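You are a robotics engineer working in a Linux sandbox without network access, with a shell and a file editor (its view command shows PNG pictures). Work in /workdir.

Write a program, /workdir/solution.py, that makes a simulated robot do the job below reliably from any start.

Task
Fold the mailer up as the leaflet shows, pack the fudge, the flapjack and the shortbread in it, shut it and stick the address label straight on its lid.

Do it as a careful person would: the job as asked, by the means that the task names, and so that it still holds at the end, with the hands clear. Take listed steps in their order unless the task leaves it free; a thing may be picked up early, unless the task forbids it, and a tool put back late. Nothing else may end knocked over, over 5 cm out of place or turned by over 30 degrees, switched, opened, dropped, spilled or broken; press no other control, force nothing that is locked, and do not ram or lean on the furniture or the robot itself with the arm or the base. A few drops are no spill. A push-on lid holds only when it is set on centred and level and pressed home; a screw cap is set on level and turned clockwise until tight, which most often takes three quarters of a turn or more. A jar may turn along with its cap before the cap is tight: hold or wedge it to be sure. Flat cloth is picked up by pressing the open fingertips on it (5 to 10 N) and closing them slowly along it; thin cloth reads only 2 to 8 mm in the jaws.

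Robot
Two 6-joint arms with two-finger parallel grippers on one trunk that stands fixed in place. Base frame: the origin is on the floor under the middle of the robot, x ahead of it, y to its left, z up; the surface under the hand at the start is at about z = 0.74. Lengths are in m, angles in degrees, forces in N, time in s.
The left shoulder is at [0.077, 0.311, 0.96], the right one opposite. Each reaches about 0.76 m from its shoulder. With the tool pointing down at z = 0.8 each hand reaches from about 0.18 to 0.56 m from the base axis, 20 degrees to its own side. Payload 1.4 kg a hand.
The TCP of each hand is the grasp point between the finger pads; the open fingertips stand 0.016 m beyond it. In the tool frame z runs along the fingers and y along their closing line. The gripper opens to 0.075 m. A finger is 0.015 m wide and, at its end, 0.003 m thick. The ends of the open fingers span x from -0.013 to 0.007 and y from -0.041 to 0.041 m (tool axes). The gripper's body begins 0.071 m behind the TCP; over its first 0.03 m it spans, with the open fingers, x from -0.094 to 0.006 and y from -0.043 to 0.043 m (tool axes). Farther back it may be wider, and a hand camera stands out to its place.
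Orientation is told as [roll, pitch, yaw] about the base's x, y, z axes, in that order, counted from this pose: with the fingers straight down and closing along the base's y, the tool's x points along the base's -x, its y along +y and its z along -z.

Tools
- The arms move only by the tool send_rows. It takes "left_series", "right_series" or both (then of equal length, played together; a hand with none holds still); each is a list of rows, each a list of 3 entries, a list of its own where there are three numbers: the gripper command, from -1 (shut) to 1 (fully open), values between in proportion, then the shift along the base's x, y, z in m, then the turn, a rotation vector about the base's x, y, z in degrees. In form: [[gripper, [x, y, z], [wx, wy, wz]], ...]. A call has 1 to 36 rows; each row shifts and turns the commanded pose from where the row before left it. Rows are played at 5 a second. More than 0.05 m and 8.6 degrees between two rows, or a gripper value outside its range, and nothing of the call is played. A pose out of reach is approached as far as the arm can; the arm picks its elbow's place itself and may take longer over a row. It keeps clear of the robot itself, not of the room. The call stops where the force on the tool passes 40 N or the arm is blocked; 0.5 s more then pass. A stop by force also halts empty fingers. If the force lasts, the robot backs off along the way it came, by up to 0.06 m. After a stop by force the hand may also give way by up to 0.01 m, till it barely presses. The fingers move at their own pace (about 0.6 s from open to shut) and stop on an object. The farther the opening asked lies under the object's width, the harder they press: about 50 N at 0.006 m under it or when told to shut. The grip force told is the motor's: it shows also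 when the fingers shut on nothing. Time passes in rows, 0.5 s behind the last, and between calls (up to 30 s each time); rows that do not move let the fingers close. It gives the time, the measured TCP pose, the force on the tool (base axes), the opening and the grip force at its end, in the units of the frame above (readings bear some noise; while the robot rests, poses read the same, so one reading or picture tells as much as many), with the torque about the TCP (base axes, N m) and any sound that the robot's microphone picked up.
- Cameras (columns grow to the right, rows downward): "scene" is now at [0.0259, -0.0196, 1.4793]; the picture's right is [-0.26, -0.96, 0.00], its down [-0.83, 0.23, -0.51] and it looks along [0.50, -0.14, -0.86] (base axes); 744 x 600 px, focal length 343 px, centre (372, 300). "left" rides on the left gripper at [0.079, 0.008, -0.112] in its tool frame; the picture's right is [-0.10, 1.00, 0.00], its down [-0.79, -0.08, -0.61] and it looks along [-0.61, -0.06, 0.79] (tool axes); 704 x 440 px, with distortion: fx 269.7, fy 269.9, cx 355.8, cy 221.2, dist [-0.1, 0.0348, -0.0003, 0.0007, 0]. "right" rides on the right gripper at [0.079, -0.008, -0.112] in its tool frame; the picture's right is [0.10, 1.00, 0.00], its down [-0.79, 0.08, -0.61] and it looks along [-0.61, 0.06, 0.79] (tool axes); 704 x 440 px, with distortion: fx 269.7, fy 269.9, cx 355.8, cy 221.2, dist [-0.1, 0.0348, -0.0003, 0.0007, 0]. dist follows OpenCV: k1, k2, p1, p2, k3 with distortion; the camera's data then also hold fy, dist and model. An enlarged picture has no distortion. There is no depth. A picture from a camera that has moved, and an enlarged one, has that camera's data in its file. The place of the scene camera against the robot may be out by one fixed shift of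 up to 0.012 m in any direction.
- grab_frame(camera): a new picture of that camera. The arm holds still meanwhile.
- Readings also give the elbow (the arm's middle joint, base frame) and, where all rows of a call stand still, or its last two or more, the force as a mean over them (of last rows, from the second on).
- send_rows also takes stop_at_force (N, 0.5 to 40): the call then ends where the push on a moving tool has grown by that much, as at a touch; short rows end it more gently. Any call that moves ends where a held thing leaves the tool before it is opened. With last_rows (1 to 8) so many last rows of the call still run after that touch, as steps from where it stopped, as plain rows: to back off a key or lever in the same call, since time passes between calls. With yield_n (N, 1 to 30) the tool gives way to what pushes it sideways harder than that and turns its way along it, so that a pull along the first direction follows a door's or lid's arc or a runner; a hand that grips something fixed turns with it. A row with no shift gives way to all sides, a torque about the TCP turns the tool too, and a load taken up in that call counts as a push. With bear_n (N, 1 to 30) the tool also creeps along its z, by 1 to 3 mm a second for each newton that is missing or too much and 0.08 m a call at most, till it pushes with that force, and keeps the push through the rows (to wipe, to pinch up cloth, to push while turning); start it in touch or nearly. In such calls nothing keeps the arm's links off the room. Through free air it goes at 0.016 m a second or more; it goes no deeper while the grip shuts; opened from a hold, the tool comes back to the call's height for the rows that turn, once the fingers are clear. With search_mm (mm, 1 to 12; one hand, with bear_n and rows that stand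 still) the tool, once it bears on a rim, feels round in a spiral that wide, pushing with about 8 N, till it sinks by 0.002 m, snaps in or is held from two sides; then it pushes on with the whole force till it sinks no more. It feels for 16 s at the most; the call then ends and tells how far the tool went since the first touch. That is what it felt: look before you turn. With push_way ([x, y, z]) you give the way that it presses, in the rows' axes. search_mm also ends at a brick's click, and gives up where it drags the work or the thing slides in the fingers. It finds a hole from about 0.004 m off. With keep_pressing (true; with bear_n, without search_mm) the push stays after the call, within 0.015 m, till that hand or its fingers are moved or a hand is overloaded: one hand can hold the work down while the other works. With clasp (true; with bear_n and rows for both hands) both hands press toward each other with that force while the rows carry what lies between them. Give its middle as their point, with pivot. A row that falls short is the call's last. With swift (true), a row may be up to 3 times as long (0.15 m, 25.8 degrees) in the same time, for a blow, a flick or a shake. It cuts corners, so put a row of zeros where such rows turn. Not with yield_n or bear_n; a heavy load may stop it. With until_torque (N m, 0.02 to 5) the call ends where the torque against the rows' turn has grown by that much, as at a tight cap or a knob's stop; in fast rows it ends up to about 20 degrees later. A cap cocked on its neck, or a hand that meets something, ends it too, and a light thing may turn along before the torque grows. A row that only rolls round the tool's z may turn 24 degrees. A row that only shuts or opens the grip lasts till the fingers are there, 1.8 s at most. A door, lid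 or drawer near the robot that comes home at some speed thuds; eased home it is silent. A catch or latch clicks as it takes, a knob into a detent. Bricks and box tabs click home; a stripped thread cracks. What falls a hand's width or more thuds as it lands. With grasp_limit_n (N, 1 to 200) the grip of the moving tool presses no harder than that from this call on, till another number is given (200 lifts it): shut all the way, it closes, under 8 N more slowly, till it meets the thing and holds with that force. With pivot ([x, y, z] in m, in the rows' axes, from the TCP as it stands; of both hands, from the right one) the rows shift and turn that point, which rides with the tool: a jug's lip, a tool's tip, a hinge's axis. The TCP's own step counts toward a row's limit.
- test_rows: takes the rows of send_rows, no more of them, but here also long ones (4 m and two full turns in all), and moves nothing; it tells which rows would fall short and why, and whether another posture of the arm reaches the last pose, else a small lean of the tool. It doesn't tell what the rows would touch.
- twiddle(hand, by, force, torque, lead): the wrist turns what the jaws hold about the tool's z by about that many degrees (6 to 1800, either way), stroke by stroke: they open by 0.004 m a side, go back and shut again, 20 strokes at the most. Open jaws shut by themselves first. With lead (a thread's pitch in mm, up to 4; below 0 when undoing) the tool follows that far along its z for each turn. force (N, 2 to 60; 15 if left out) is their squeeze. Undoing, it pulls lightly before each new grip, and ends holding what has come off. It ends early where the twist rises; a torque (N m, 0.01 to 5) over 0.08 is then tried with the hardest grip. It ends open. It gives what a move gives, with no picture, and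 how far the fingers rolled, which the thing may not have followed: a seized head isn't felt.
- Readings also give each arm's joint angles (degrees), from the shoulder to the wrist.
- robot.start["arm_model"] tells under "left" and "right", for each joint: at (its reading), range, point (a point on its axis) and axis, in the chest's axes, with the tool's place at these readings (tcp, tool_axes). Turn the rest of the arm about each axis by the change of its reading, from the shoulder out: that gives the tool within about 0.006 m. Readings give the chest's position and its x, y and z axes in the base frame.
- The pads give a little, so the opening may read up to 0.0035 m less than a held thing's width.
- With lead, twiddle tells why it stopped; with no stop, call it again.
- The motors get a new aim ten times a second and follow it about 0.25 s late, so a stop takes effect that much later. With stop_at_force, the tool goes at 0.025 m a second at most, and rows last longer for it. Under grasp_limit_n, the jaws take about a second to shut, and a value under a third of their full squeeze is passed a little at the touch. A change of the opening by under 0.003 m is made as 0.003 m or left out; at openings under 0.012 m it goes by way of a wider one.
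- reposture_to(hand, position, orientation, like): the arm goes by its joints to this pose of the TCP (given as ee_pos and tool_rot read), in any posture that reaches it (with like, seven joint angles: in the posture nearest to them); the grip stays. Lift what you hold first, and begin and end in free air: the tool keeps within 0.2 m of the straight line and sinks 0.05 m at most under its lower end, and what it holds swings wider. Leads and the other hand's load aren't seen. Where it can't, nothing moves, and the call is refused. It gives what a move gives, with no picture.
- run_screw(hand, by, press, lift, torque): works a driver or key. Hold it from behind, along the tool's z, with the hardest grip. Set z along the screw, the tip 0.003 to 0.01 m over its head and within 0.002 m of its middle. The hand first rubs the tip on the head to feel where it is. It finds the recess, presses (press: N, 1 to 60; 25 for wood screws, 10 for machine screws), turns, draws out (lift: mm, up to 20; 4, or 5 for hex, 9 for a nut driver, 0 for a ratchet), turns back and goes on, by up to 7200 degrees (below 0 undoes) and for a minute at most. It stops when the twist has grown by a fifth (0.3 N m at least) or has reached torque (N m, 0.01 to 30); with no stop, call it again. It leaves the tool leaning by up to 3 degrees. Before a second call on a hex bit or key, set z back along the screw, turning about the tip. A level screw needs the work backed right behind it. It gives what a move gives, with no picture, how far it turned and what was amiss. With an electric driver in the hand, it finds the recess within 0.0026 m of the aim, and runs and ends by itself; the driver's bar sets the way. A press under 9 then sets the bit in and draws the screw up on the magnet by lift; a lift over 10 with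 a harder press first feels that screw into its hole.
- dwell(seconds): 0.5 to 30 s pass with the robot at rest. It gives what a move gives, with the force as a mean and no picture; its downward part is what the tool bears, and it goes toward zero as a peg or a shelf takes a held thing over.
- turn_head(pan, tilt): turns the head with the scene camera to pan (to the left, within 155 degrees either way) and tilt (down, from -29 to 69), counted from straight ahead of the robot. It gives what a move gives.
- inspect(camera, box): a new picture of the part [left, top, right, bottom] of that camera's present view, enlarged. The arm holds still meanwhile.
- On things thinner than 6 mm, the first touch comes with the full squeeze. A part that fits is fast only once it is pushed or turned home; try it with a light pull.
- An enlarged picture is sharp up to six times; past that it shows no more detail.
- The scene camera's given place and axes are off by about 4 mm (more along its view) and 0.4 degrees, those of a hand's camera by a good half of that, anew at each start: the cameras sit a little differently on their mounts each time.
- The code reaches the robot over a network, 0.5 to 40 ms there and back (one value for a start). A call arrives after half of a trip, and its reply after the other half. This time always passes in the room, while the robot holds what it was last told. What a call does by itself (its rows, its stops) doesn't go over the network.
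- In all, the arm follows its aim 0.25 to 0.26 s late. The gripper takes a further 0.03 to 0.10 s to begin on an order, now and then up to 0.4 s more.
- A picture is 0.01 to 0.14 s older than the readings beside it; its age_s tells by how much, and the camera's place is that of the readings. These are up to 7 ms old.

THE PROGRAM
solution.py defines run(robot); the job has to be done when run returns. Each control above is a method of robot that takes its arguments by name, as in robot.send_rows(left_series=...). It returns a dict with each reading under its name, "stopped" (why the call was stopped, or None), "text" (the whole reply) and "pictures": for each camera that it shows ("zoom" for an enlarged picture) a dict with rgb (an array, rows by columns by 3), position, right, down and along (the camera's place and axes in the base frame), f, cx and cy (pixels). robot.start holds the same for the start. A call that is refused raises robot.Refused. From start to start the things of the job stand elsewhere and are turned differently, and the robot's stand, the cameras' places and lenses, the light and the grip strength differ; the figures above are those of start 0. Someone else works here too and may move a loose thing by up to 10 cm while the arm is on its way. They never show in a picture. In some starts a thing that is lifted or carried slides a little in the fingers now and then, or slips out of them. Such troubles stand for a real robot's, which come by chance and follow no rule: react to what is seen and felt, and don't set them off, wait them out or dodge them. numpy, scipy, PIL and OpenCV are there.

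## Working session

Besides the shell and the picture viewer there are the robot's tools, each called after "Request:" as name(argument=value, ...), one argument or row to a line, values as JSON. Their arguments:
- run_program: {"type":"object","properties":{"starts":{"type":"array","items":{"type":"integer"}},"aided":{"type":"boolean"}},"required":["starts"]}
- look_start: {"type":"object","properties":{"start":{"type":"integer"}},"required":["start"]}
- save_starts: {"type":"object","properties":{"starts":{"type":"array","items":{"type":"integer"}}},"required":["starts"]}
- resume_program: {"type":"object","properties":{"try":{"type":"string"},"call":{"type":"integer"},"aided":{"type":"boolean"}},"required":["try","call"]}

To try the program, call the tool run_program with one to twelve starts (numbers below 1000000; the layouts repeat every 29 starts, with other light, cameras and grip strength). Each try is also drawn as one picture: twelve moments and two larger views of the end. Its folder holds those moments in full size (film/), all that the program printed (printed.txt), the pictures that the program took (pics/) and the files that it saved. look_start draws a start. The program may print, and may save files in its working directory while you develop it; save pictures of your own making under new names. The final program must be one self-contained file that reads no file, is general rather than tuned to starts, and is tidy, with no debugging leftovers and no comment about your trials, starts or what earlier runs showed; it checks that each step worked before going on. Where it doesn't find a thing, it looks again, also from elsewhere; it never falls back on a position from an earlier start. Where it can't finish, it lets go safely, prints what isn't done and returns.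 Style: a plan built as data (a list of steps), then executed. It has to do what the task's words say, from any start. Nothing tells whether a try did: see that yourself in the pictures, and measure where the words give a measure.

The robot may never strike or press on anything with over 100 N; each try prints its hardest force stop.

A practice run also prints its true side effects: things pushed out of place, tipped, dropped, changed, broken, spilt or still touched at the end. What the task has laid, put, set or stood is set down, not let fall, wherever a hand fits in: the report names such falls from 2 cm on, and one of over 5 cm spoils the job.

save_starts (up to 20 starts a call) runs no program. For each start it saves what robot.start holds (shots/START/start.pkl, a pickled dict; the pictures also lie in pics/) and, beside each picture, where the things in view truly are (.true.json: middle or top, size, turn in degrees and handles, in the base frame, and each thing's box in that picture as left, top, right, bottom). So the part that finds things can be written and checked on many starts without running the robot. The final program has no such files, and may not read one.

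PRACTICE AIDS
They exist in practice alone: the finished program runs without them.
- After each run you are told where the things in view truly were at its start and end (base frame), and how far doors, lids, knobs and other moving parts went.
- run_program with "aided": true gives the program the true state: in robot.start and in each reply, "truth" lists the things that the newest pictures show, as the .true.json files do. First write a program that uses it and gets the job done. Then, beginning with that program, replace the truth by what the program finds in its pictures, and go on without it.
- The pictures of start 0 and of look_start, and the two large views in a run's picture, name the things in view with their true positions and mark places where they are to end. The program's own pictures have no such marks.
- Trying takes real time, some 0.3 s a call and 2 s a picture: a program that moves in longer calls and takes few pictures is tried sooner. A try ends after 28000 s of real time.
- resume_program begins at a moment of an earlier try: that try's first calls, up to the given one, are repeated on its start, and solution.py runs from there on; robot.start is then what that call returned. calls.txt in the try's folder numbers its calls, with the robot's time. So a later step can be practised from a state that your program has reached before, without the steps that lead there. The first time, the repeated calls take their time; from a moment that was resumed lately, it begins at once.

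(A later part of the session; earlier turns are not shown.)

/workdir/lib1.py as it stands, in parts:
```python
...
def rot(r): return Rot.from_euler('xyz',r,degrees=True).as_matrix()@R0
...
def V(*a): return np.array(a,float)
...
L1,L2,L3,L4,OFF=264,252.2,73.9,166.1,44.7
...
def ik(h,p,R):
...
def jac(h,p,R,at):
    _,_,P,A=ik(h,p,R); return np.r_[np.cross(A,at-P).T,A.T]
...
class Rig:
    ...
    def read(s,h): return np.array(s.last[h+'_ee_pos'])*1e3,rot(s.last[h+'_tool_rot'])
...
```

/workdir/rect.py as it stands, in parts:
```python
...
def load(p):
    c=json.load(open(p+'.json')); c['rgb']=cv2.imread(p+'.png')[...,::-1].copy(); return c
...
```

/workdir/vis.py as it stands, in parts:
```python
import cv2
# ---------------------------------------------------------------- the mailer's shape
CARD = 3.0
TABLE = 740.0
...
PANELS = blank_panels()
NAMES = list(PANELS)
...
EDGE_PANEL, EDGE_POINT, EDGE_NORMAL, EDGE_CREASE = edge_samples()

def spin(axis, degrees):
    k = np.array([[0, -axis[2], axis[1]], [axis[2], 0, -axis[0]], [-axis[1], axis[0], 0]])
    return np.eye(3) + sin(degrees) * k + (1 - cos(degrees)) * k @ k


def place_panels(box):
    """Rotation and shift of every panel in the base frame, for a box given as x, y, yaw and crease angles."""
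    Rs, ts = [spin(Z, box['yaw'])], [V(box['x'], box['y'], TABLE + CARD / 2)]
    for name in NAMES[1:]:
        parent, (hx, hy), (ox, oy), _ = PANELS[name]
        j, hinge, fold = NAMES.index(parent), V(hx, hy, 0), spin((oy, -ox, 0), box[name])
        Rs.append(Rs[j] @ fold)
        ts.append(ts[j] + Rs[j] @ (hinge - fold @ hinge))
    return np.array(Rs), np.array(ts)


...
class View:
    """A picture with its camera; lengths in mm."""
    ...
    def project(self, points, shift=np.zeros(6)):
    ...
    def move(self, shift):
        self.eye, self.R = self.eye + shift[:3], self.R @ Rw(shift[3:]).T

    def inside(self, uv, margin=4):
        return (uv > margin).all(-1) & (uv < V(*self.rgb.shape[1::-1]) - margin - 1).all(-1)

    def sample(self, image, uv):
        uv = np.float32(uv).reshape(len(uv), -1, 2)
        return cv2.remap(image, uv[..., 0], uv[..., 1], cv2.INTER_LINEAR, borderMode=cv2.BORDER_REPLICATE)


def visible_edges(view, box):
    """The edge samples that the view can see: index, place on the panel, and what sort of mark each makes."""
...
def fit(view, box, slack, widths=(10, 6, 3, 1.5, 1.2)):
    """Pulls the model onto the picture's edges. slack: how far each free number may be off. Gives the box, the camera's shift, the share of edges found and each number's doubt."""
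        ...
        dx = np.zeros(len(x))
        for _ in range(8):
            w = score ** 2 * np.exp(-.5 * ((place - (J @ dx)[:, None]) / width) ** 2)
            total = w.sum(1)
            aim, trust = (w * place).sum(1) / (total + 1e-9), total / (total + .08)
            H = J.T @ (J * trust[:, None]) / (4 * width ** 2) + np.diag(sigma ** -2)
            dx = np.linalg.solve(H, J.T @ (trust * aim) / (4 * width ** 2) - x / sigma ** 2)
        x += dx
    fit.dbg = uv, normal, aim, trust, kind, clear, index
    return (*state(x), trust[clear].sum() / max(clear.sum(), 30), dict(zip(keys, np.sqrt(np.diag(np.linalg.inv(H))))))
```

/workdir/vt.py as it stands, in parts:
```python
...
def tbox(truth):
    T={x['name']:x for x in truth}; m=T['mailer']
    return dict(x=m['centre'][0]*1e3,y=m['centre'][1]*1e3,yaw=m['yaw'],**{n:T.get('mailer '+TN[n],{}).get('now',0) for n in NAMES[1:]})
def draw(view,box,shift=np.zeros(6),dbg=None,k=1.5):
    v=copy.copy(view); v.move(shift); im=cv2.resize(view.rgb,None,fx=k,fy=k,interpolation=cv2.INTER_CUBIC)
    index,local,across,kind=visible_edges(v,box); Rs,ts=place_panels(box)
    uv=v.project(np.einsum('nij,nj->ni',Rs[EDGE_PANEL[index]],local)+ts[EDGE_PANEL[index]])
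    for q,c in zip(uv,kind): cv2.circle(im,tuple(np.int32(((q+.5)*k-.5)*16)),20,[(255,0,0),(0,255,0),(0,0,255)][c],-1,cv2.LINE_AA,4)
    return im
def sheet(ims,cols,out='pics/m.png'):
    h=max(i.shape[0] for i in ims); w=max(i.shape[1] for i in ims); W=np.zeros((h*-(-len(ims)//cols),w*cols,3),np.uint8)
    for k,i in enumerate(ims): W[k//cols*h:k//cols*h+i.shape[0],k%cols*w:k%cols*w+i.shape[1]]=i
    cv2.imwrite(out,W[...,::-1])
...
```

View /workdir/pics/m.png

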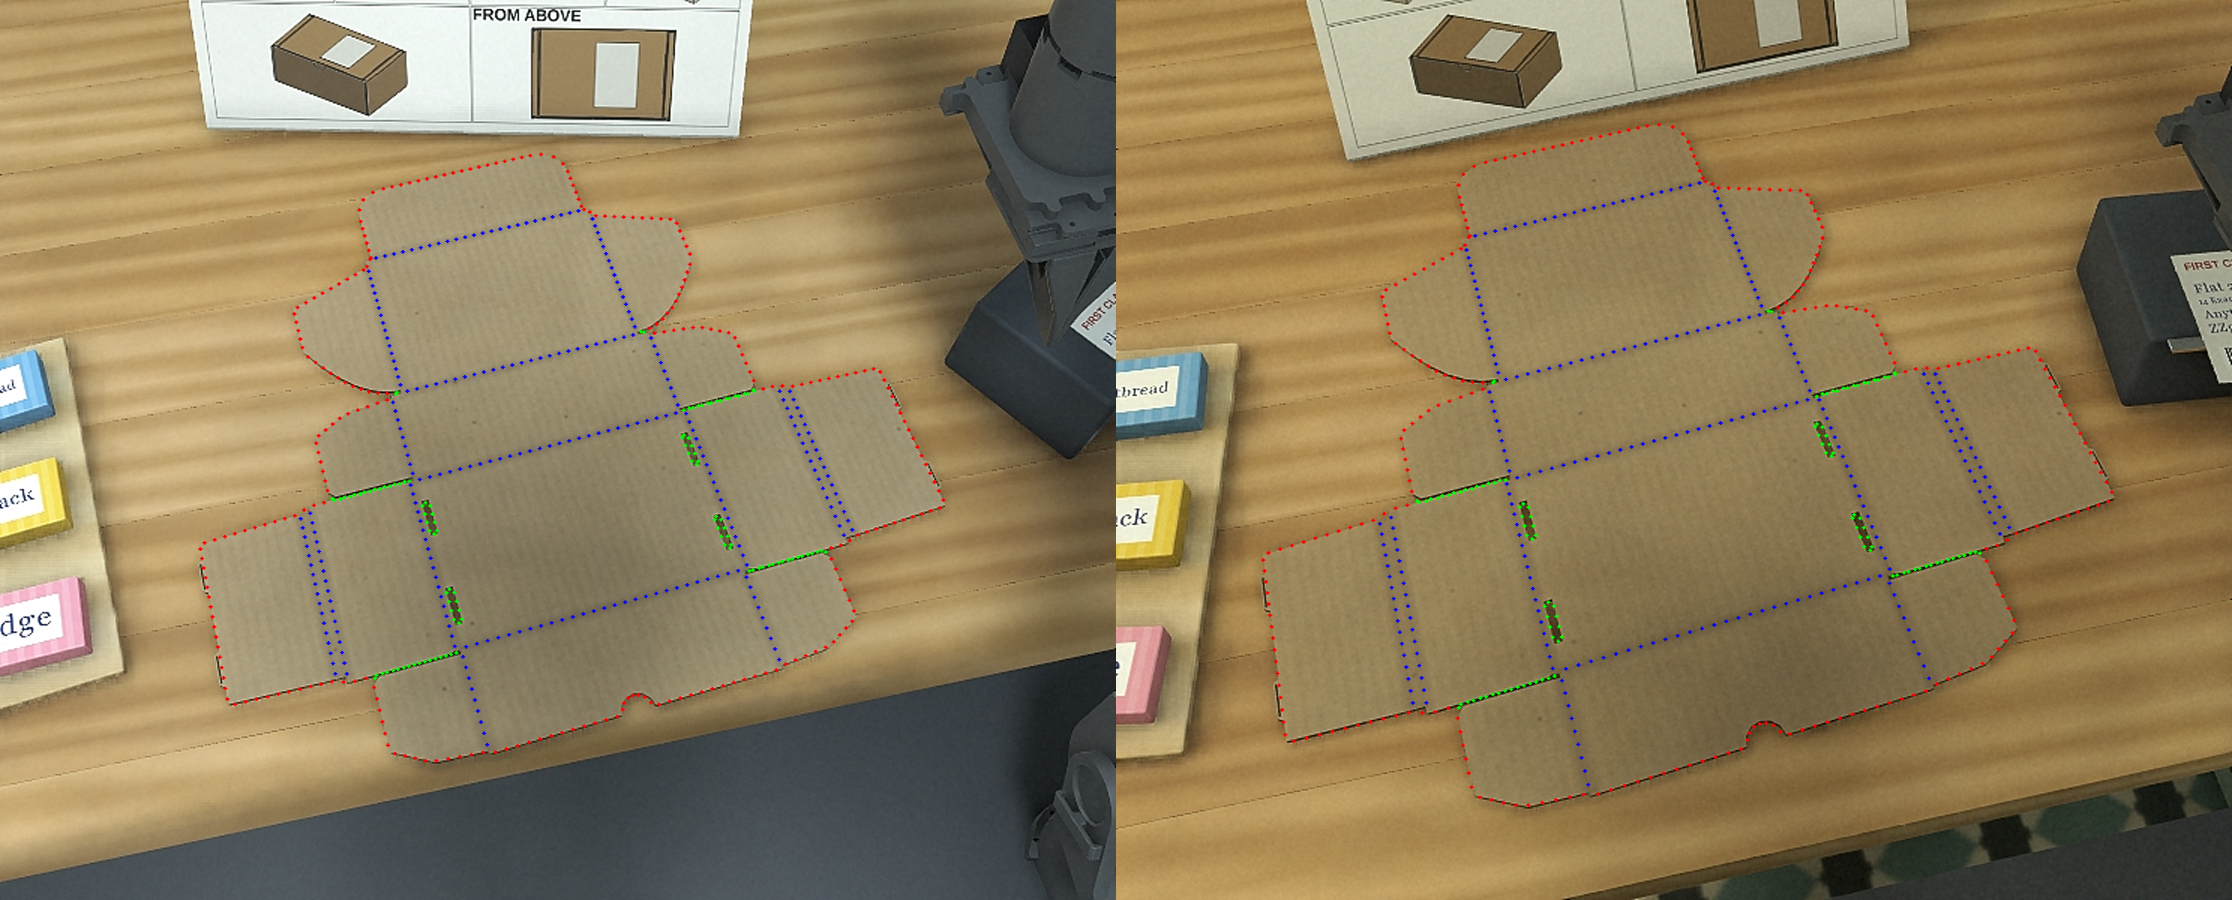

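```bash
cd /workdir && cat > t2.py <<'EOF'
exec(open('vt.py').read())
import pickle
ims=[];out={}
for r in('020_start11','021_start19','021_start4'):
    D=json.load(open(f'runs/{r}/cal.json')); b=tbox(D[0]['truth']); v=View(load(f'runs/{r}/pics/002_zoom'))
    b2,sh,q,sd=fit(v,b,dict(x=20,y=20,yaw=3,ez=10,wx=.4,wy=.4),(16,10,6,3,1.5,1.2)); b['yaw']=b2['yaw']
    F=sorted(f for f in glob.glob(f'runs/{r}/pics/*.png') if '000_' not in f and 'zoom' not in f)
    for f,d in zip(F,D):
        v=View(load(f[:-4])); best=None; qs=[]
        for w0 in((24,16,10,10,6,6,3,3,1.5,1.2),(12,10,8,6,6,3,3,1.5,1.2)):
            res=fit(v,b,dict(ex=8,ey=8,ez=8,wx=4,wy=4,wz=4),w0); qs.append(round(res[2],2))
            if best is None or res[2]>best[2]: best=res
        _,sh,q,sd=best
        print(r[-2:],d['h'][0],sh.round(1),*qs,V(*sd.values()).round(1))
        out.setdefault((r,d['h']),[]).append((d,v.eye,v.R,sh,q,sd))
        if q<.45: ims.append(draw(v,b,sh,k=.8))
pickle.dump(out,open('/tmp/cal.pkl','wb'))
if ims: sheet(ims[:9],3)
EOF
time python3 t2.py
```

```text
11 l [ 3.8  9.5 -2.3  1.5  1.1  0.4] 0.56 0.56 [0.9 0.7 0.7 0.2 0.2 0.1]
11 l [ 1.2  9.  -4.9  1.2  1.7 -0.1] 0.56 0.56 [0.7 0.6 0.4 0.1 0.1 0.1]
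11 l [-0.7  8.8 -2.1  1.3  1.6 -0.1] 0.59 0.59 [0.6 0.6 0.6 0.1 0.1 0.1]
11 l [ 2.7 10.8 -2.9  1.3  1.5  0.3] 0.6 0.6 [0.6 0.6 0.6 0.1 0.1 0.1]
11 l [ 6.7 10.  -7.6  2.2  1.2 -0.3] 0.61 0.61 [1.  0.8 0.8 0.2 0.2 0.1]
11 l [ 3.7  9.4 -5.4  1.7  1.5 -0.1] 0.61 0.61 [0.9 0.9 0.7 0.2 0.2 0.1]
11 l [ 1.6  7.6 -4.3  1.9  1.7 -0.4] 0.57 0.57 [0.7 1.1 0.7 0.2 0.1 0.2]
11 l [ 0.6  4.8 -0.4  1.   1.8 -0.2] 0.58 0.58 [0.6 0.7 0.8 0.2 0.2 0.1]
11 l [ 1.5  9.1 -3.1  1.3  1.8  0.2] 0.55 0.55 [0.5 0.5 0.6 0.1 0.1 0.1]
11 l [ 4.4  2.1 -0.2  0.7  2.   0.1] 0.62 0.62 [0.7 0.7 0.3 0.2 0.2 0.1]
11 l [ 3.7  9.3 -5.7  2.   1.5 -0.1] 0.59 0.59 [0.7 0.9 0.8 0.2 0.1 0.1]
11 l [-0.1  6.4 -0.7  1.5  1.5 -0.4] 0.58 0.58 [0.4 0.5 0.7 0.1 0.1 0.1]
11 l [ 1.   8.1 -1.1  1.1  1.7  0.1] 0.65 0.65 [0.7 0.8 0.8 0.2 0.2 0.1]
11 l [ 4.2 11.1 -5.   1.7  1.5 -0. ] 0.6 0.6 [0.6 0.5 0.7 0.1 0.1 0.1]
11 r [ 6.5  4.2 -8.  -4.3  0.3  0.7] 0.62 0.62 [0.9 1.2 0.5 0.2 0.2 0.1]
11 r [ 7.   3.4 -4.3 -4.3 -0.5  0.4] 0.61 0.61 [0.8 1.2 0.8 0.2 0.2 0.1]
11 r [-2.8  2.3  2.4 -3.9 -0.4 -1.1] 0.54 0.54 [0.6 0.6 0.6 0.2 0.1 0.1]
11 r [ 6.3  3.6 -2.2 -4.2 -0.7  0.5] 0.59 0.59 [0.6 0.9 0.7 0.2 0.2 0.1]
11 r [ 1.   6.2  5.2 -3.7 -2.   1. ] 0.59 0.59 [0.6 0.7 0.6 0.2 0.1 0.1]
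11 r [ 5.8  7.4 -4.  -4.4 -0.1  1.9] 0.59 0.59 [0.5 0.8 0.3 0.1 0.1 0.1]
11 r [ 1.   6.1  7.5 -4.4 -0.4  1.3] 0.51 0.51 [0.7 0.7 0.7 0.2 0.2 0.1]
11 r [ 0.   4.9  5.2 -4.1  1.2 -0. ] 0.52 0.52 [0.5 0.4 0.5 0.1 0.1 0.1]
11 r [ 6.8  2.  -3.9 -4.  -0.4 -0.9] 0.58 0.58 [0.6 1.1 0.7 0.2 0.2 0.1]
11 r [-2.4  5.   4.3 -4.  -0.3 -0.5] 0.54 0.54 [0.5 0.5 0.4 0.1 0.1 0.1]
11 r [ 1.9  2.3  0.6 -3.1 -2.  -1.7] 0.54 0.54 [0.6 1.3 0.8 0.2 0.1 0.2]
11 r [ 0.9  6.7  4.1 -3.8 -0.4 -0.4] 0.57 0.57 [0.7 0.5 0.5 0.1 0.2 0.1]
11 r [ 0.6  4.   5.6 -4.  -2.3  0.1] 0.53 0.53 [0.6 1.3 0.5 0.3 0.1 0.1]
11 r [-1.5  2.   4.6 -4.3  0.5  0.1] 0.53 0.53 [0.7 0.5 0.7 0.1 0.1 0.1]
19 l [-1.3  3.8 -5.   1.9 -1.1 -1.4] 0.54 0.54 [0.4 0.8 0.7 0.1 0.2 0.1]
19 l [-1.1  3.7 -4.   1.6 -0.4 -1.6] 0.54 0.54 [0.5 0.8 0.5 0.1 0.1 0.1]
19 l [ 1.9 -1.3 -1.2  0.4 -0.6 -2. ] 0.52 0.52 [0.5 0.4 0.5 0.1 0.1 0.1]
19 l [ 2.   0.9 -2.4  1.1 -0.5 -1.8] 0.61 0.61 [0.6 0.6 0.6 0.2 0.1 0.1]
19 l [-0.7  1.  -1.7  1.2 -0.2 -1.8] 0.58 0.58 [0.6 0.9 0.8 0.2 0.2 0.1]
19 l [-1.1  2.7 -2.2  1.  -0.7 -1.8] 0.61 0.61 [0.6 0.9 0.9 0.2 0.2 0.1]
19 l [ 2.   4.  -4.  -0.  -1.1 -1.5] 0.58 0.58 [0.6 0.6 0.6 0.1 0.1 0.1]
19 l [ 3.   0.4 -3.9  0.6  0.1 -1.3] 0.61 0.61 [0.5 0.7 0.4 0.2 0.1 0.1]
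19 l [ 2.7 -1.2 -4.2 -0.8 -1.6 -1.4] 0.57 0.57 [0.5 0.4 0.5 0.1 0.1 0.1]
19 l [ 2.   0.4 -4.5  0.3 -0.2 -1.7] 0.6 0.6 [0.8 0.7 0.6 0.2 0.2 0.1]
19 l [ 2.8 -0.2 -4.   1.2  0.2 -1.7] 0.64 0.64 [0.6 1.  0.4 0.2 0.1 0.1]
19 l [ 1.6 -0.9 -4.2  0.9  0.2 -1.8] 0.66 0.66 [0.6 0.8 0.5 0.2 0.1 0.1]
19 l [ 2.2  1.3 -4.8  1.6 -0.2 -1.4] 0.62 0.62 [0.5 0.8 0.6 0.2 0.1 0.1]
19 l [ 0.6  3.2 -1.7  1.  -0.7 -1.6] 0.58 0.58 [0.6 0.5 0.8 0.1 0.1 0.1]
19 r [ 4.9 -1.3  4.2 -1.1  0.6  2.4] 0.6 0.6 [0.7 1.3 0.5 0.2 0.1 0.1]
19 r [-1.1 -6.5  3.5 -1.7 -0.4  2.5] 0.51 0.51 [0.6 0.6 0.6 0.2 0.1 0.1]
19 r [-1.5 -8.4  3.3 -1.9 -0.4  2.4] 0.53 0.53 [0.6 0.9 0.7 0.2 0.1 0.1]
19 r [ 0.5 -2.2  8.5 -3.2 -1.6  1.1] 0.59 0.59 [1.  1.3 1.  0.3 0.2 0.2]
19 r [ 4.7 -2.7  6.3 -1.2 -1.7  2.3] 0.58 0.58 [0.7 0.5 0.6 0.1 0.1 0.1]
19 r [ 1.2 -6.7  1.2  0.7 -0.9  3. ] 0.51 0.52 [1.1 0.7 0.7 0.2 0.3 0.1]
19 r [-8.3 -5.6  0.7 -0.6 -1.3  2.7] 0.52 0.52 [0.6 0.8 0.6 0.2 0.2 0.1]
19 r [ 3.3 -8.   2.  -0.  -0.6  2.8] 0.58 0.58 [0.7 0.7 0.7 0.2 0.2 0.1]
19 r [ 6.7  0.2  4.2 -0.5 -0.9  2.9] 0.6 0.6 [0.5 0.6 0.4 0.1 0.1 0.1]
19 r [-0.2 -8.1  1.5 -1.1 -1.   2.9] 0.53 0.53 [0.6 0.5 0.6 0.1 0.1 0.1]
19 r [-1.6 -9.   0.3 -0.9 -1.1  2.5] 0.58 0.58 [0.7 1.  0.6 0.2 0.2 0.1]
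19 r [-2.8 -4.9  2.2 -0.1 -0.7  2.9] 0.55 0.55 [0.9 0.9 0.5 0.1 0.2 0.1]
19 r [ 3.4 -6.1  0.   0.3 -1.1  2.9] 0.58 0.58 [0.6 0.6 0.5 0.2 0.1 0.1]
19 r [-7.8 -6.1 -1.4 -1.8 -1.1  2.3] 0.55 0.55 [0.4 0.8 0.6 0.1 0.1 0.1]
t4 l [ 4.1  2.6 -0.9  1.8  1.  -0.5] 0.58 0.58 [1.  1.  0.7 0.2 0.2 0.2]
t4 l [ 3.8  3.2 -0.5  1.2  1.  -0.6] 0.55 0.55 [0.5 0.5 0.4 0.1 0.1 0.1]
t4 l [ 4.2  1.8 -1.8  1.8  0.6 -0.7] 0.51 0.51 [0.9 0.7 0.5 0.2 0.2 0.1]
t4 l [ 1.7  2.7 -2.3  1.1  0.7 -0.7] 0.6 0.6 [0.6 0.6 0.7 0.1 0.1 0.1]
t4 l [ 3.1  3.1 -2.3  1.8  1.3 -0.3] 0.54 0.54 [0.7 0.8 0.6 0.1 0.2 0.2]
t4 l [ 3.4  0.5 -0.4  1.4  0.9 -1. ] 0.54 0.54 [1.1 0.8 0.7 0.2 0.2 0.1]
t4 l [ 3.2  2.1 -1.3  1.4  0.9 -0.6] 0.58 0.58 [0.5 0.7 0.5 0.1 0.2 0.1]
t4 l [ 1.4  2.2 -2.7  1.2  0.9 -0.6] 0.63 0.63 [0.6 0.7 0.8 0.1 0.1 0.1]
t4 l [ 4.4  2.1 -1.4  1.2  0.8 -0.5] 0.58 0.58 [0.6 0.6 0.4 0.1 0.2 0.1]
t4 l [ 4.   1.1 -0.8  1.7  0.7 -0.7] 0.52 0.52 [0.6 0.9 0.4 0.2 0.1 0.1]
t4 l [ 2.2  0.8 -2.2  1.4  0.8 -0.7] 0.59 0.59 [0.6 0.8 0.7 0.1 0.2 0.1]
t4 l [ 2.6  2.4 -0.5  1.1  0.6 -0.4] 0.53 0.53 [0.5 0.5 0.7 0.1 0.1 0.1]
t4 l [ 2.8  2.8 -1.7  1.7  0.8 -0.7] 0.61 0.61 [0.7 1.  0.7 0.2 0.2 0.1]
t4 l [ 2.3  0.7 -2.6  1.5  1.2 -0.7] 0.62 0.62 [0.7 1.3 1.1 0.2 0.2 0.2]
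t4 r [-1.5 -1.9 -8.5 -1.6 -1.5  1.7] 0.62 0.62 [1.  1.1 0.7 0.2 0.2 0.1]
t4 r [ 1.5 -4.1 -6.8 -1.2 -1.2  2. ] 0.57 0.57 [0.5 0.6 0.5 0.1 0.1 0.1]
t4 r [ 3.9 -2.6 -2.4 -1.7 -0.8  1.6] 0.64 0.64 [0.8 1.  0.7 0.2 0.2 0.1]
t4 r [-2.6 -2.6 -6.1 -1.7 -0.9  2.1] 0.59 0.59 [0.6 1.  0.7 0.2 0.2 0.1]
t4 r [ 5.2  7.8  0.4 -0.9 -1.9  2.1] 0.63 0.63 [0.6 0.5 0.5 0.1 0.1 0.1]
t4 r [ 0.2 -3.5 -7.5 -1.6 -1.4  1.7] 0.63 0.63 [0.8 1.1 0.8 0.2 0.2 0.1]
t4 r [ 7.1 -0.9 -0.8 -1.4 -1.2  1.8] 0.56 0.56 [0.6 0.5 0.6 0.1 0.1 0.1]
t4 r [ 0.4 -4.9 -4.4 -1.3 -0.6  1.9] 0.58 0.58 [0.7 0.9 0.6 0.2 0.2 0.1]
t4 r [ 7.9  0.8 -2.8 -0.9 -1.4  2. ] 0.61 0.61 [0.8 0.7 0.6 0.2 0.2 0.1]
t4 r [ 3.7  6.2  3.6 -2.  -2.5  0.8] 0.61 0.61 [1.2 1.  0.9 0.2 0.2 0.2]
t4 r [ 6.   4.2 -0.5 -1.7 -1.8  1.7] 0.6 0.6 [0.8 0.7 0.6 0.2 0.1 0.1]
t4 r [ 5.9  3.5 -3.4 -1.4 -2.4  1.3] 0.65 0.65 [1.  0.5 0.9 0.2 0.1 0.1]
t4 r [ 6.8  0.2 -1.8 -1.9 -0.9  1.6] 0.54 0.54 [0.8 0.8 0.6 0.2 0.2 0.1]
t4 r [ 4.8 -2.4 -3.6 -1.8 -1.1  2.1] 0.56 0.56 [0.6 0.7 0.6 0.1 0.1 0.1]
real	0m36.243s
user	0m37.651s
sys	0m1.091s
```

```bash
cd /workdir && cat > t3.py <<'EOF'
exec(open('vt.py').read())
import pickle
out=pickle.load(open('/tmp/cal.pkl','rb'))
def grav(h,p,R):
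    _,_,P,A=ik(h,p,R); b,sh,e,w,c,_=P
    ms=[(1,(sh+e)/2,1.47),(2,(e+w)/2,.98),(3,(w+c)/2,.47),(4,c+R[:,0]*OFF*.5,.4),(5,p-R[:,2]*90,.7),(5,p+R@[79,0,-112],.08)]
    return np.array([sum(A[j]@np.cross((q-P[j])/1e3,-9.81*m*Z) for k,q,m in ms if k>=j) for j in range(6)])
for model in('off','off+mount','off+mount+sag','off+mount+back','off+mount+sag+back'):
  print(model)
  for key,L in out.items():
    h=key[1];A=[];y=[];W=[];G=[]
    for d,eye,Rc,sh,q,sd in L:
        p=V(*d['p'])*1e3;R=rot(d['rot']);J=jac(h,p,R,eye);J[:3]*=np.pi/180; g=grav(h,p,R);G.append(g)
        M=np.zeros((6,6));M[:3,:3]=R;M[3:,3:]=R
        A.append(np.c_[J,np.eye(6)[:,:3],M,J*g,J*np.tanh(g/.02)]);y.append(sh);W.append(V(1,1,1,5,5,5))
    A=np.array(A);y=np.array(y);W=np.array(W)
    s=np.r_[[3]*6,[1]*3,V(2,2,2,.25,.25,.25)*(1 if 'mount' in model else 1e-3),V(.1,.1,.1,.5,1,1)*(1 if 'sag' in model else 1e-4),np.ones(6)*(.5 if 'back' in model else 1e-4)]
    B=(A*W[...,None]).reshape(-1,len(s)); x=np.linalg.solve(B.T@B+np.diag(s**-2.),B.T@(y*W).ravel()); r=y-A@x
    print(' ',key[0][-2:],h[0],'rms',r.std(0).round(2),'off',x[:6].round(1),'mnt',x[9:15].round(1),'sag',x[15:21].round(2),'bk',x[21:].round(1))
print(np.array(G).round(2)[:5])
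EOF
python3 t3.py
```

```text
off
  11 l rms [1.17 2.09 1.61 0.17 0.15 0.2 ] off [ 0.5  0.   1.1  1.1 -0.6  0.3] mnt [ 0. -0.  0. -0.  0.  0.] sag [ 0.  0.  0.  0. -0. -0.] bk [ 0.  0.  0.  0. -0. -0.]
  11 r rms [3.28 1.71 1.62 0.2  0.21 0.13] off [ 1.   0.8 -0.6  1.5 -3.9  0.6] mnt [-0.  0.  0.  0.  0. -0.] sag [ 0. -0. -0.  0.  0. -0.] bk [ 0.  0. -0.  0.  0.  0.]
  19 l rms [0.79 1.47 1.86 0.23 0.19 0.22] off [ 0.   0.5  0.2 -0.7  0.3  1.9] mnt [-0. -0.  0. -0. -0.  0.] sag [0. 0. 0. 0. 0. 0.] bk [0. 0. 0. 0. 0. 0.]
  19 r rms [2.19 1.6  0.85 0.27 0.19 0.17] off [-0.2 -0.8  1.  -0.3 -0.2 -3.2] mnt [ 0. -0. -0. -0.  0.  0.] sag [ 0. -0. -0.  0. -0. -0.] bk [ 0. -0.  0.  0. -0. -0.]
  t4 l rms [0.99 0.75 1.04 0.19 0.19 0.2 ] off [ 0.1  0.7 -0.5  1.3  0.5  0.9] mnt [-0. -0.  0.  0.  0.  0.] sag [ 0. -0.  0.  0. -0.  0.] bk [ 0.  0. -0.  0. -0.  0.]
  t4 r rms [1.25 2.12 0.74 0.23 0.18 0.2 ] off [ 0.1  0.4 -0.1 -0.6 -1.5 -2.3] mnt [-0. -0.  0.  0.  0.  0.] sag [ 0. -0. -0.  0. -0.  0.] bk [ 0.  0. -0.  0. -0.  0.]
off+mount
  11 l rms [0.66 1.2  0.75 0.18 0.17 0.2 ] off [ 0.9  0.4  0.4  1.2 -0.8  0.7] mnt [ 2.4 -2.6 -0.2 -0.1  0.1  0.1] sag [ 0. -0. -0.  0.  0. -0.] bk [ 0.  0.  0.  0.  0. -0.]
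  11 r rms [0.94 1.38 0.61 0.18 0.21 0.12] off [ 0.9  0.5 -0.6  1.8 -3.9  0.5] mnt [-2.9  3.2  1.6  0.   0.  -0.1] sag [ 0. -0.  0.  0.  0. -0.] bk [ 0.  0. -0.  0. -0.  0.]
  19 l rms [0.87 1.13 1.28 0.12 0.17 0.23] off [ 0.2  0.4  0.4 -0.7  0.1  2.1] mnt [-0.1 -2.2 -1.  -0.2 -0.1  0.1] sag [0. 0. 0. 0. 0. 0.] bk [0. 0. 0. 0. 0. 0.]
  19 r rms [0.68 1.08 0.68 0.26 0.19 0.15] off [-0.2 -0.   0.4 -0.5 -0.3 -3.2] mnt [ 3.1 -0.5 -3.8 -0.1  0.  -0. ] sag [ 0. -0.  0.  0. -0. -0.] bk [ 0. -0.  0.  0.  0. -0.]
  t4 l rms [0.8  0.66 0.88 0.17 0.21 0.17] off [ 0.2  0.6 -0.4  1.1  0.5  1. ] mnt [-0.1 -0.9  0.1  0.   0.2  0. ] sag [ 0. -0.  0.  0. -0.  0.] bk [ 0.  0. -0.  0. -0.  0.]
  t4 r rms [0.81 0.87 0.57 0.25 0.1  0.18] off [ 0.3  0.1 -0.  -0.5 -1.4 -2.1] mnt [-1.5 -1.8  2.6  0.2  0.2  0.1] sag [0. 0. 0. 0. 0. 0.] bk [ 0.  0. -0.  0.  0.  0.]
off+mount+sag
  11 l rms [0.64 1.23 0.75 0.16 0.13 0.2 ] off [ 0.9  0.5  0.4  1.2 -0.7  0.6] mnt [ 2.6 -2.6  0.1 -0.1  0.2  0.1] sag [ 0.   -0.   -0.01  0.35  0.2   0.01] bk [ 0.  0.  0.  0. -0. -0.]
  11 r rms [0.9  1.28 0.6  0.19 0.14 0.12] off [ 1.   0.7 -0.6  2.  -3.9  0.5] mnt [-2.8  3.1  2.   0.1  0.1 -0.1] sag [ 0.   -0.02 -0.03  0.46  0.1  -0.1 ] bk [ 0.  0. -0. -0. -0.  0.]
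  19 l rms [0.77 1.03 1.18 0.11 0.14 0.22] off [ 0.1 -0.8  0.3 -0.5  0.2  2. ] mnt [ 0.1 -2.  -0.  -0.1 -0.1  0.1] sag [0.   0.09 0.02 0.27 0.13 0.73] bk [ 0. -0.  0.  0.  0.  0.]
  19 r rms [0.68 1.09 0.59 0.2  0.14 0.17] off [-0.1 -0.6  0.3 -0.4 -0.3 -3.1] mnt [ 3.2 -0.5 -3.3 -0.1  0.1 -0. ] sag [ 0.    0.05  0.    0.42 -0.04 -0.62] bk [ 0. -0.  0.  0.  0.  0.]
  t4 l rms [0.72 0.73 0.86 0.16 0.15 0.16] off [ 0.3  0.8 -0.4  1.4  0.5  1. ] mnt [ 0.1 -1.1  0.6  0.1  0.2  0. ] sag [ 0.   -0.01 -0.04  0.46 -0.19  0.47] bk [ 0.  0. -0. -0. -0. -0.]
  t4 r rms [0.75 0.89 0.44 0.21 0.12 0.18] off [ 0.2 -0.3  0.1 -0.5 -1.4 -2.1] mnt [-1.3 -1.9  3.   0.2  0.3  0.1] sag [ 0.    0.03 -0.02  0.37  0.45 -0.06] bk [ 0. -0.  0.  0. -0.  0.]
off+mount+back
  11 l rms [0.67 1.23 0.74 0.17 0.14 0.2 ] off [ 0.9  0.4  0.4  1.2 -0.7  0.6] mnt [ 2.5 -2.6  0.  -0.1  0.1  0.1] sag [ 0. -0. -0.  0.  0.  0.] bk [ 0.   0.   0.   0.1  0.  -0. ]
  11 r rms [0.91 1.33 0.63 0.19 0.18 0.12] off [ 0.9  0.5 -0.7  2.  -3.9  0.5] mnt [-2.8  3.2  1.9  0.1  0.1 -0.1] sag [ 0. -0. -0.  0.  0. -0.] bk [ 0.   0.  -0.   0.2  0.   0. ]
  19 l rms [0.83 1.1  1.25 0.14 0.14 0.22] off [ 0.2  0.4  0.3 -0.6  0.1  2.1] mnt [ 0.  -2.2 -0.6 -0.1 -0.1  0.1] sag [0. 0. 0. 0. 0. 0.] bk [0.  0.  0.  0.1 0.  0.1]
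  19 r rms [0.69 1.06 0.64 0.23 0.15 0.15] off [-0.1 -0.1  0.3 -0.5 -0.3 -3.1] mnt [ 3.2 -0.4 -3.5 -0.2  0.2 -0. ] sag [ 0.  0.  0.  0. -0. -0.] bk [ 0.  -0.   0.   0.2  0.1 -0.1]
  t4 l rms [0.77 0.71 0.9  0.16 0.17 0.17] off [ 0.2  0.6 -0.5  1.3  0.5  1. ] mnt [-0.1 -1.   0.4  0.1  0.2  0. ] sag [ 0. -0. -0.  0. -0.  0.] bk [ 0.   0.  -0.   0.1 -0.   0. ]
  t4 r rms [0.76 0.9  0.54 0.24 0.11 0.17] off [ 0.2  0.1 -0.  -0.5 -1.4 -2.1] mnt [-1.4 -1.8  2.8  0.2  0.3  0. ] sag [ 0.  0. -0.  0.  0. -0.] bk [ 0.   0.  -0.   0.1  0.1  0. ]
off+mount+sag+back
  11 l rms [0.66 1.22 0.74 0.17 0.13 0.2 ] off [ 0.9  0.5  0.4  1.2 -0.7  0.6] mnt [ 2.6 -2.6  0.1 -0.1  0.2  0.1] sag [ 0.   -0.   -0.02  0.26  0.21  0.35] bk [ 0.   0.   0.   0.  -0.  -0.1]
  11 r rms [0.9  1.24 0.61 0.19 0.13 0.12] off [ 1.   0.7 -0.6  2.  -3.9  0.5] mnt [-2.8  3.1  2.   0.1  0.1 -0.1] sag [ 0.   -0.03 -0.03  0.53  0.32 -0.41] bk [ 0.   0.  -0.  -0.  -0.1  0.1]
  19 l rms [0.75 1.04 1.17 0.12 0.13 0.22] off [ 0.1 -0.8  0.3 -0.5  0.2  2. ] mnt [ 0.1 -2.  -0.  -0.1 -0.1  0.1] sag [0.   0.09 0.02 0.23 0.1  0.53] bk [ 0. -0.  0.  0.  0.  0.]
  19 r rms [0.67 1.13 0.6  0.16 0.15 0.15] off [-0.1 -0.6  0.3 -0.4 -0.3 -3.1] mnt [ 3.3 -0.5 -3.4 -0.1  0.2 -0. ] sag [ 0.    0.05  0.    0.44 -0.51 -0.8 ] bk [ 0.  -0.   0.   0.   0.2  0. ]
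  t4 l rms [0.72 0.73 0.85 0.16 0.15 0.16] off [ 0.3  0.7 -0.5  1.4  0.5  1. ] mnt [ 0.1 -1.   0.6  0.1  0.2  0. ] sag [ 0.   -0.01 -0.04  0.54 -0.18  0.61] bk [ 0.  0. -0. -0. -0. -0.]
  t4 r rms [0.74 0.88 0.44 0.21 0.11 0.17] off [ 0.2 -0.3  0.1 -0.4 -1.3 -2.1] mnt [-1.2 -1.9  3.   0.2  0.3  0.1] sag [ 0.    0.03 -0.03  0.36  0.69 -0.52] bk [ 0.  -0.   0.   0.  -0.1  0.1]
[[ 0.   12.73  5.49  0.19 -0.5  -0.15]
 [ 0.   11.07  4.66 -0.28 -0.37 -0.06]
 [ 0.   11.58  5.09 -0.18 -0.02  0.06]
 [ 0.    9.14  5.08  0.22 -0.37 -0.08]
 [ 0.   11.48  5.35  0.19  0.31  0.04]]
```

```bash
cd /workdir
head -12 runs/020_start11/calls.txt | cut -c1-200; python3 - <<'EOF'
import json,numpy as np
for n in range(20):
    T={}
    for c in('scene','left','right'):
        for x in json.load(open(f'/workdir/shots/{n}/pics/000_{c}.true.json'))['things']: T[x['name']]=x
    f=lambda k:(tuple(int(v*1000) for v in T[k]['centre'][:2]),int(T[k]['yaw'])) if k in T else None
    print(n,*[f(k) for k in('mailer','fudge','flapjack','shortbread','label feeder','address label')])
print(T.keys())
EOF
```

```text
1 1.6 s send_rows
2 1.6 s inspect
3 4.9 s send_rows
4 4.9 s grab_frame
5 6.5 s send_rows
6 6.5 s grab_frame
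7 8.4 s send_rows
8 8.4 s grab_frame
9 10.1 s send_rows
10 10.1 s grab_frame
11 12.2 s send_rows
12 12.2 s grab_frame
0 ((452, -91), -61) ((386, 269), -99) ((472, 259), -96) ((559, 250), -93) ((511, -460), -63) ((478, -478), -63)
1 ((474, 14), -123) ((406, 292), -75) ((488, 319), -72) ((571, 347), -69) None ((451, -290), -111)
2 ((441, -147), -88) ((406, 218), -101) ((493, 206), -98) ((579, 194), -95) None ((461, -510), -57)
3 ((343, -25), -63) ((314, 377), -116) ((394, 344), -113) ((475, 311), -110) None ((383, -383), -89)
4 ((440, -2), -61) ((502, 286), -84) ((588, 300), -81) ((674, 313), -78) ((514, -360), -72) ((478, -372), -72)
5 ((383, -176), -106) ((341, 196), -85) ((428, 209), -82) ((514, 221), -79) None ((402, -502), -90)
6 ((367, -17), -59) ((294, 298), -96) ((381, 294), -93) ((468, 290), -90) None ((362, -362), -74)
7 ((361, -134), -96) ((312, 199), -107) ((396, 178), -104) ((481, 157), -101) None ((389, -547), -72)
8 ((342, -12), -87) ((237, 314), -86) ((323, 325), -83) ((409, 336), -80) None ((349, -407), -64)
9 ((391, -34), -115) ((369, 288), -83) ((455, 303), -80) ((540, 319), -77) None ((441, -409), -96)
10 ((353, 26), -94) ((323, 333), -92) ((410, 334), -89) ((497, 336), -86) None ((333, -325), -107)
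11 ((342, -106), -85) ((335, 254), -86) ((422, 264), -83) ((508, 275), -80) None ((362, -491), -59)
12 ((430, -20), -58) ((382, 293), -93) ((469, 293), -90) ((556, 293), -87) None ((423, -392), -103)
13 ((420, -96), -61) ((394, 278), -87) ((480, 288), -84) ((567, 297), -81) ((446, -408), -116) ((411, -391), -116)
14 ((387, -96), -108) ((481, 236), 91) ((394, 230), 94) ((308, 223), 97) None ((400, -490), -102)
15 ((335, -140), -68) ((307, 240), -99) ((394, 231), -96) ((480, 221), -93) None ((329, -490), -80)
16 ((325, 14), -120) ((275, 421), -94) ((362, 419), -91) ((449, 417), -88) ((358, -258), -55) ((327, -280), -55)
17 ((357, 38), -105) ((573, 343), 74) ((488, 363), 77) ((403, 382), 80) ((428, -334), -91) ((390, -333), -91)
18 ((356, -34), -85) ((351, 298), -84) ((437, 311), -81) ((523, 324), -78) None ((333, -431), -97)
19 ((400, -84), -85) ((374, 257), -100) ((460, 247), -97) ((547, 237), -94) ((470, -422), -95) ((432, -418), -95)
dict_keys(['mailer', 'fudge', 'mailer inside', 'flapjack', 'shortbread', 'address label', 'mailer right outer wall', 'mailer right front ear', 'orange t-shirt', 'mailer right wall top', 'mailer right inner wall', 'mailer front wall', 'mailer right back ear', 'mailer back wall', 'label feeder', 'mailer right lid wing'])
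```

```bash
mkdir -p /workdir/src && cd /workdir/src && cat > a_arm.py <<'EOF'
"""Folds a roll-end mailer, packs three sweets in it, shuts it and labels it.

Lengths are in mm, angles in degrees, forces in N. The mailer's own frame has its origin under the
middle of its base, X to the right, Y toward the lid and Z up.
"""
import copy
from collections import namedtuple

import cv2
import numpy as np
from scipy.spatial.transform import Rotation

X, Y, Z = np.eye(3)
SIDE = {'left': -1, 'right': 1}
OTHER = {'left': 'right', 'right': 'left'}


class Trouble(Exception):
    """A step did not work."""


def V(*values):
    return np.array(values, float)


def sin(degrees):
    return np.sin(np.radians(degrees))


def cos(degrees):
    return np.cos(np.radians(degrees))


def atan(y, x):
    return np.degrees(np.arctan2(y, x))


def norm(v):
    return float(np.linalg.norm(v))


def unit(v):
    return np.asarray(v, float) / norm(v)


def cross(a, b):
    return V(a[1] * b[2] - a[2] * b[1], a[2] * b[0] - a[0] * b[2], a[0] * b[1] - a[1] * b[0])


def spin(axis, degrees):
    k = np.array([[0, -axis[2], axis[1]], [axis[2], 0, -axis[0]], [-axis[1], axis[0], 0]])
    return np.eye(3) + sin(degrees) * k + (1 - cos(degrees)) * k @ k


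def Rw(vector):
    return Rotation.from_rotvec(vector, degrees=True).as_matrix()


def wof(R):
    return Rotation.from_matrix(R).as_rotvec(degrees=True)


def axes(z, x):
    """Tool axes with the fingers along z and the hand's camera toward x."""
    z = unit(z)
    x = unit(x - z * (x @ z))
    return np.c_[x, cross(z, x), z]


# ---------------------------------------------------------------- the arms
UPPER_ARM, FOREARM, WRIST, HAND, HAND_OFFSET = 264, 252.2, 73.9, 166.1, 44.7
JOINT_RANGE = np.array([[-148, 173], [-88, 118], [2, 175], [-88, 88], [2, 178], [-118, 118]])
SERVO = V(80, 80, 80, 20, 10, 10) * 1e3 * np.pi / 180      # N mm for each degree of lag
GEARS = V(40, 40, 40, 2.5, 2.5, 2.5) * 1e3                 # N mm for each degree that the motors do not read
TIP = V(-2, 0, 16)
OPEN = 75


def arm_shape(hand, p, R):
    """Joint angles, spare reach, and a point and an axis for each joint, with the TCP at p."""
    s, z = SIDE[hand], R[:, 2]
    root, knuckle = V(60, -300 * s, 960), p - z * HAND - R[:, 0] * HAND_OFFSET
    pan = atan(knuckle[1] - root[1], knuckle[0] - root[0])
    ahead, left = V(cos(pan), sin(pan), 0), V(-sin(pan), cos(pan), 0)
    u = unit(z - left * (z @ left))
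    shoulder, wrist = root + 20 * ahead, knuckle - u * WRIST
    r, height = (wrist - shoulder) @ ahead, wrist[2] - shoulder[2]
    spare = UPPER_ARM + FOREARM - np.hypot(r, height)
    span = min(np.hypot(r, height), UPPER_ARM + FOREARM - 1e-3)
    rise = atan(height, r) + np.degrees(np.arccos(np.clip((UPPER_ARM ** 2 + span ** 2 - FOREARM ** 2) / (2 * UPPER_ARM * span), -1, 1)))
    elbow = shoulder + UPPER_ARM * (ahead * cos(rise) + Z * sin(rise))
    dip = atan(elbow[2] - wrist[2], (wrist - elbow) @ ahead)
    k = cross(u, left)
    joints = V(s * pan, 90 - rise, 13.8 + rise + dip, atan(-u[2], u @ ahead) - dip - 13.76,
               90 - s * np.degrees(np.arcsin(np.clip(z @ left, -1, 1))), s * atan(R[:, 0] @ cross(k, z), -R[:, 0] @ k))
    return joints, spare, np.array([root, shoulder, elbow, wrist, knuckle, knuckle]), np.array([Z, left, left, left, k, z])


def jacobian(hand, p, R, point):
    """Shift of the point and turn of the tool for a degree of each joint."""
    _, _, points, directions = arm_shape(hand, p, R)
    return np.r_[np.cross(directions, point - points).T * np.pi / 180, directions.T]


def bent(hand, p, R, change):
    """The pose after each joint has turned by so many degrees."""
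    _, _, points, directions = arm_shape(hand, p, R)
    for point, direction, angle in reversed(list(zip(points, directions, change))):
        turn = spin(direction, angle)
        p, R = point + turn @ (p - point), turn @ R
    return p, R


class Aim(namedtuple('Aim', 'point R width at force', defaults=(0, TIP, np.zeros(3)))):
    """The tool's point `at` is to lie at `point`, with axes R and that opening, and to push with `force`."""

    def tcp(self):
        return self.point - self.R @ self.at

    def about(self, at):
        return self._replace(point=self.tcp() + self.R @ at, at=at)

    def moved(self, by, **changes):
        return self._replace(point=self.point + by, **changes)

    def toward(self, other, u):
        start = self.about(other.at)
        return Aim(start.point + u * (other.point - start.point), Rw(u * wof(other.R @ self.R.T)) @ self.R,
                   self.width + u * (other.width - self.width), other.at, self.force + u * (other.force - self.force))


class Arm:
    """Keeps apart where a hand truly is, what its motors read and what they are told."""

    def __init__(self, hand, reading):
        self.hand = hand
        self.offsets, self.mount, self.trim = np.zeros(6), np.zeros(6), np.zeros(6)
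        self.aim = Aim(np.zeros(3), np.eye(3), reading[hand + '_gripper_width'] * 1e3)
        self.take(reading)
        self.restart()

    def take(self, reading):
        turn = Rotation.from_euler('xyz', reading[self.hand + '_tool_rot'], degrees=True).as_matrix()
        self.read = np.array(reading[self.hand + '_ee_pos']) * 1e3, turn @ np.diag([-1., 1, -1])
        self.width = reading[self.hand + '_gripper_width'] * 1e3
        self.force = np.array(reading[self.hand + '_force'])

    def restart(self):
        self.told, self.trim = self.read, np.zeros(6)
        self.aim = self.aim._replace(force=np.zeros(3))
        self.aim = self.now()

    def torques(self, aim):
        return jacobian(self.hand, aim.tcp(), aim.R, aim.point)[:3].T @ aim.force * 180 / np.pi

    def now(self, at=None):
        """Where the hand truly is."""
        at = self.aim.at if at is None else at
        load = self.torques(self.aim) / GEARS if self.aim.force.any() else 0
        p, R = bent(self.hand, *self.read, self.offsets - load)
        return self.aim._replace(point=p + R @ at, R=R, at=at)

    def order(self, aim):
        """The pose to tell the motors, so that the hand truly meets the aim and pushes as it says."""
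        return bent(self.hand, aim.tcp(), aim.R, self.trim - self.offsets + self.torques(aim) * (1 / SERVO + 1 / GEARS))

    def miss(self):
        now = self.now()
        return np.r_[self.aim.point - now.point, wof(self.aim.R @ now.R.T)]

    def retrim(self):
        J = jacobian(self.hand, self.aim.tcp(), self.aim.R, self.aim.point) * V(1, 1, 1, 3, 3, 3)[:, None]
        self.trim = np.clip(self.trim + .8 * np.linalg.solve(J.T @ J + .2 * np.eye(6), J.T @ (self.miss() * V(1, 1, 1, 3, 3, 3))), -4, 4)


EOF
python3 - <<'EOF'
s=open('/workdir/vis.py').read()
s=s.replace('import cv2\n','')
a=s.index('def spin('); b=s.index('def place_panels')
s=s[:a]+s[b:]
s=s.replace("    fit.dbg = uv, normal, aim, trust, kind, clear, index\n","")
open('/workdir/src/b_vis.py','w').write(s+'''

def plan_view(view, image, height, step=4):
    """The picture as seen from straight above, at that height: the image, and the base-frame place of each cell."""
    places = np.stack(np.meshgrid(np.arange(60, 900, step), np.arange(-700, 700, step), [height], indexing='ij'), -1)[:, :, 0].astype(float)
    uv = view.project(places)
    return np.where(view.inside(uv, 0), view.sample(image, uv), 0), places


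def search_blank(view):
    """The place and turn at which the flat blank best covers the card-coloured part of the table."""
    warm, places = plan_view(view, view.warm, TABLE + CARD)
    wood = np.percentile(warm[(warm > .35) & (abs(places[..., 1]) < 450)], 70)
    card, table = (np.float32(np.exp(-((warm - level) / .12) ** 2)) for level in (wood - .27, wood))
    card, table = (cv2.copyMakeBorder(image, 90, 90, 90, 90, cv2.BORDER_CONSTANT) for image in (card, table))
    best = -np.inf, None
    for yaw in range(-141, -38, 3):
        shape = np.zeros((181, 181), np.float32)
        for *_, outline in PANELS.values():
            cv2.fillPoly(shape, [np.int32((np.array(outline) @ spin(Z, yaw)[:2, :2].T / 4 + 90)[:, ::-1] * 16)], 1, shift=4)
        rim = cv2.dilate(shape, np.ones((13, 13))) - shape
        score = cv2.matchTemplate(card - table, shape - 1.5 * rim, cv2.TM_CCORR)
        cell = np.unravel_index(score.argmax(), score.shape)
        if score[cell] > best[0]:
            best = score[cell], dict(dict.fromkeys(NAMES[1:], 0.), x=places[cell][0], y=places[cell][1], yaw=float(yaw))
    return best[1]


''')
EOF
cd /workdir && cat > vt.py <<'EOF'
import sys,json,glob,copy,os,time,pickle
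os.chdir('/workdir')
for f in('a_arm','b_vis'): exec(open(f'src/{f}.py').read())
from rect import load
TN={'front':'front wall','back':'back wall','lid':'lid','flap':'tuck flap'}
for S,s in(('R','right'),('L','left')):
    for a,b in(('fear','front ear'),('bear','back ear'),('wing','lid wing'),('outer','outer wall'),('top','wall top'),('inner','inner wall')): TN[a+S]=s+' '+b
def rot(r): return Rotation.from_euler('xyz',r,degrees=True).as_matrix()@np.diag([-1.,1,-1])
def tbox(truth):
    T={x['name']:x for x in truth}; m=T['mailer']
    return dict(x=m['centre'][0]*1e3,y=m['centre'][1]*1e3,yaw=m['yaw'],**{n:T.get('mailer '+TN[n],{}).get('now',0) for n in NAMES[1:]})
def draw(view,box,shift=np.zeros(6),k=1.):
    v=copy.copy(view); v.move(shift); im=cv2.resize(view.rgb,None,fx=k,fy=k,interpolation=cv2.INTER_CUBIC)
    index,local,across,kind=visible_edges(v,box); Rs,ts=place_panels(box)
    uv=v.project(np.einsum('nij,nj->ni',Rs[EDGE_PANEL[index]],local)+ts[EDGE_PANEL[index]])
    for q,c in zip(uv,kind): cv2.circle(im,tuple(np.int32(((q+.5)*k-.5)*16)),16,[(255,0,0),(0,255,0),(0,0,255)][c],-1,cv2.LINE_AA,4)
    return im
def sheet(ims,cols,out='pics/m.png'):
    h=max(i.shape[0] for i in ims); w=max(i.shape[1] for i in ims); W=np.zeros((h*-(-len(ims)//cols),w*cols,3),np.uint8)
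    for k,i in enumerate(ims): W[k//cols*h:k//cols*h+i.shape[0],k%cols*w:k%cols*w+i.shape[1]]=i
    cv2.imwrite(out,W[...,::-1])
np.set_printoptions(precision=2,suppress=True,linewidth=200)
EOF
cat > t1.py <<'EOF'
exec(open('vt.py').read())
for n in range(20):
    v=View(load(f'shots/{n}/pics/000_scene')); b=tbox(json.load(open(f'shots/{n}/pics/000_scene.true.json'))['things']); t=time.time()
    a=search_blank(v); b2,sh,q,sd=fit(v,a,dict(x=20,y=20,yaw=4,ez=10,wx=.4,wy=.4),(6,3,1.5,1.2))
    print(n,V(*[a[k]-b[k] for k in('x','y','yaw')]),V(*[b2[k]-b[k] for k in('x','y','yaw')]),round(q,2),round(time.time()-t,2))
EOF
python3 t1.py
```

```text
0 [-4. -9.  1.] [-6.47 -6.17  0.31] 0.62 0.3
1 [ 2. -2.  0.] [-2.41 -1.4  -0.58] 0.64 0.29
2 [ 3. -9.  1.] [-6.38 -5.66  0.53] 0.63 0.3
3 [-7.  1.  0.] [-9.84  2.67 -0.33] 0.58 0.29
4 [ 0. -2.  1.] [-1.44 -0.21 -0.03] 0.6 0.29
5 [ 1. -4.  1.] [-1.85 -1.4   0.03] 0.59 0.29
6 [ 9. -3.  2.] [5.83 0.12 0.56] 0.64 0.28
7 [-1.  2.  0.] [ 1.93  3.98 -0.3 ] 0.59 0.28
8 [-2. -4.  0.] [-6.03 -5.17  0.25] 0.64 0.3
9 [ 9. 10. -2.] [ 1.63  8.   -0.65] 0.63 0.29
10 [  3. -10.   1.] [-1.34 -7.55 -0.11] 0.61 0.3
11 [-2.  2.  1.] [-11.15   2.9   -0.35] 0.62 0.29
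12 [-6. -4. -2.] [-7.28 -8.79 -0.38] 0.6 0.31
13 [12. -8.  1.] [ 7.53 -4.95 -0.15] 0.59 0.29
14 [9. 4. 0.] [4.17 2.68 0.08] 0.58 0.29
15 [ 5.  8. -1.] [ 0.72  4.62 -0.01] 0.57 0.3
16 [ 3. -6.  0.] [-1.65 -4.8  -0.11] 0.58 0.29
17 [-1.  6.  0.] [-5.56  5.15 -0.13] 0.64 0.3
18 [12.  6.  1.] [ 8.16  5.38 -0.54] 0.58 0.3
19 [4. 0. 1.] [1.94 0.7  0.42] 0.65 0.3
```

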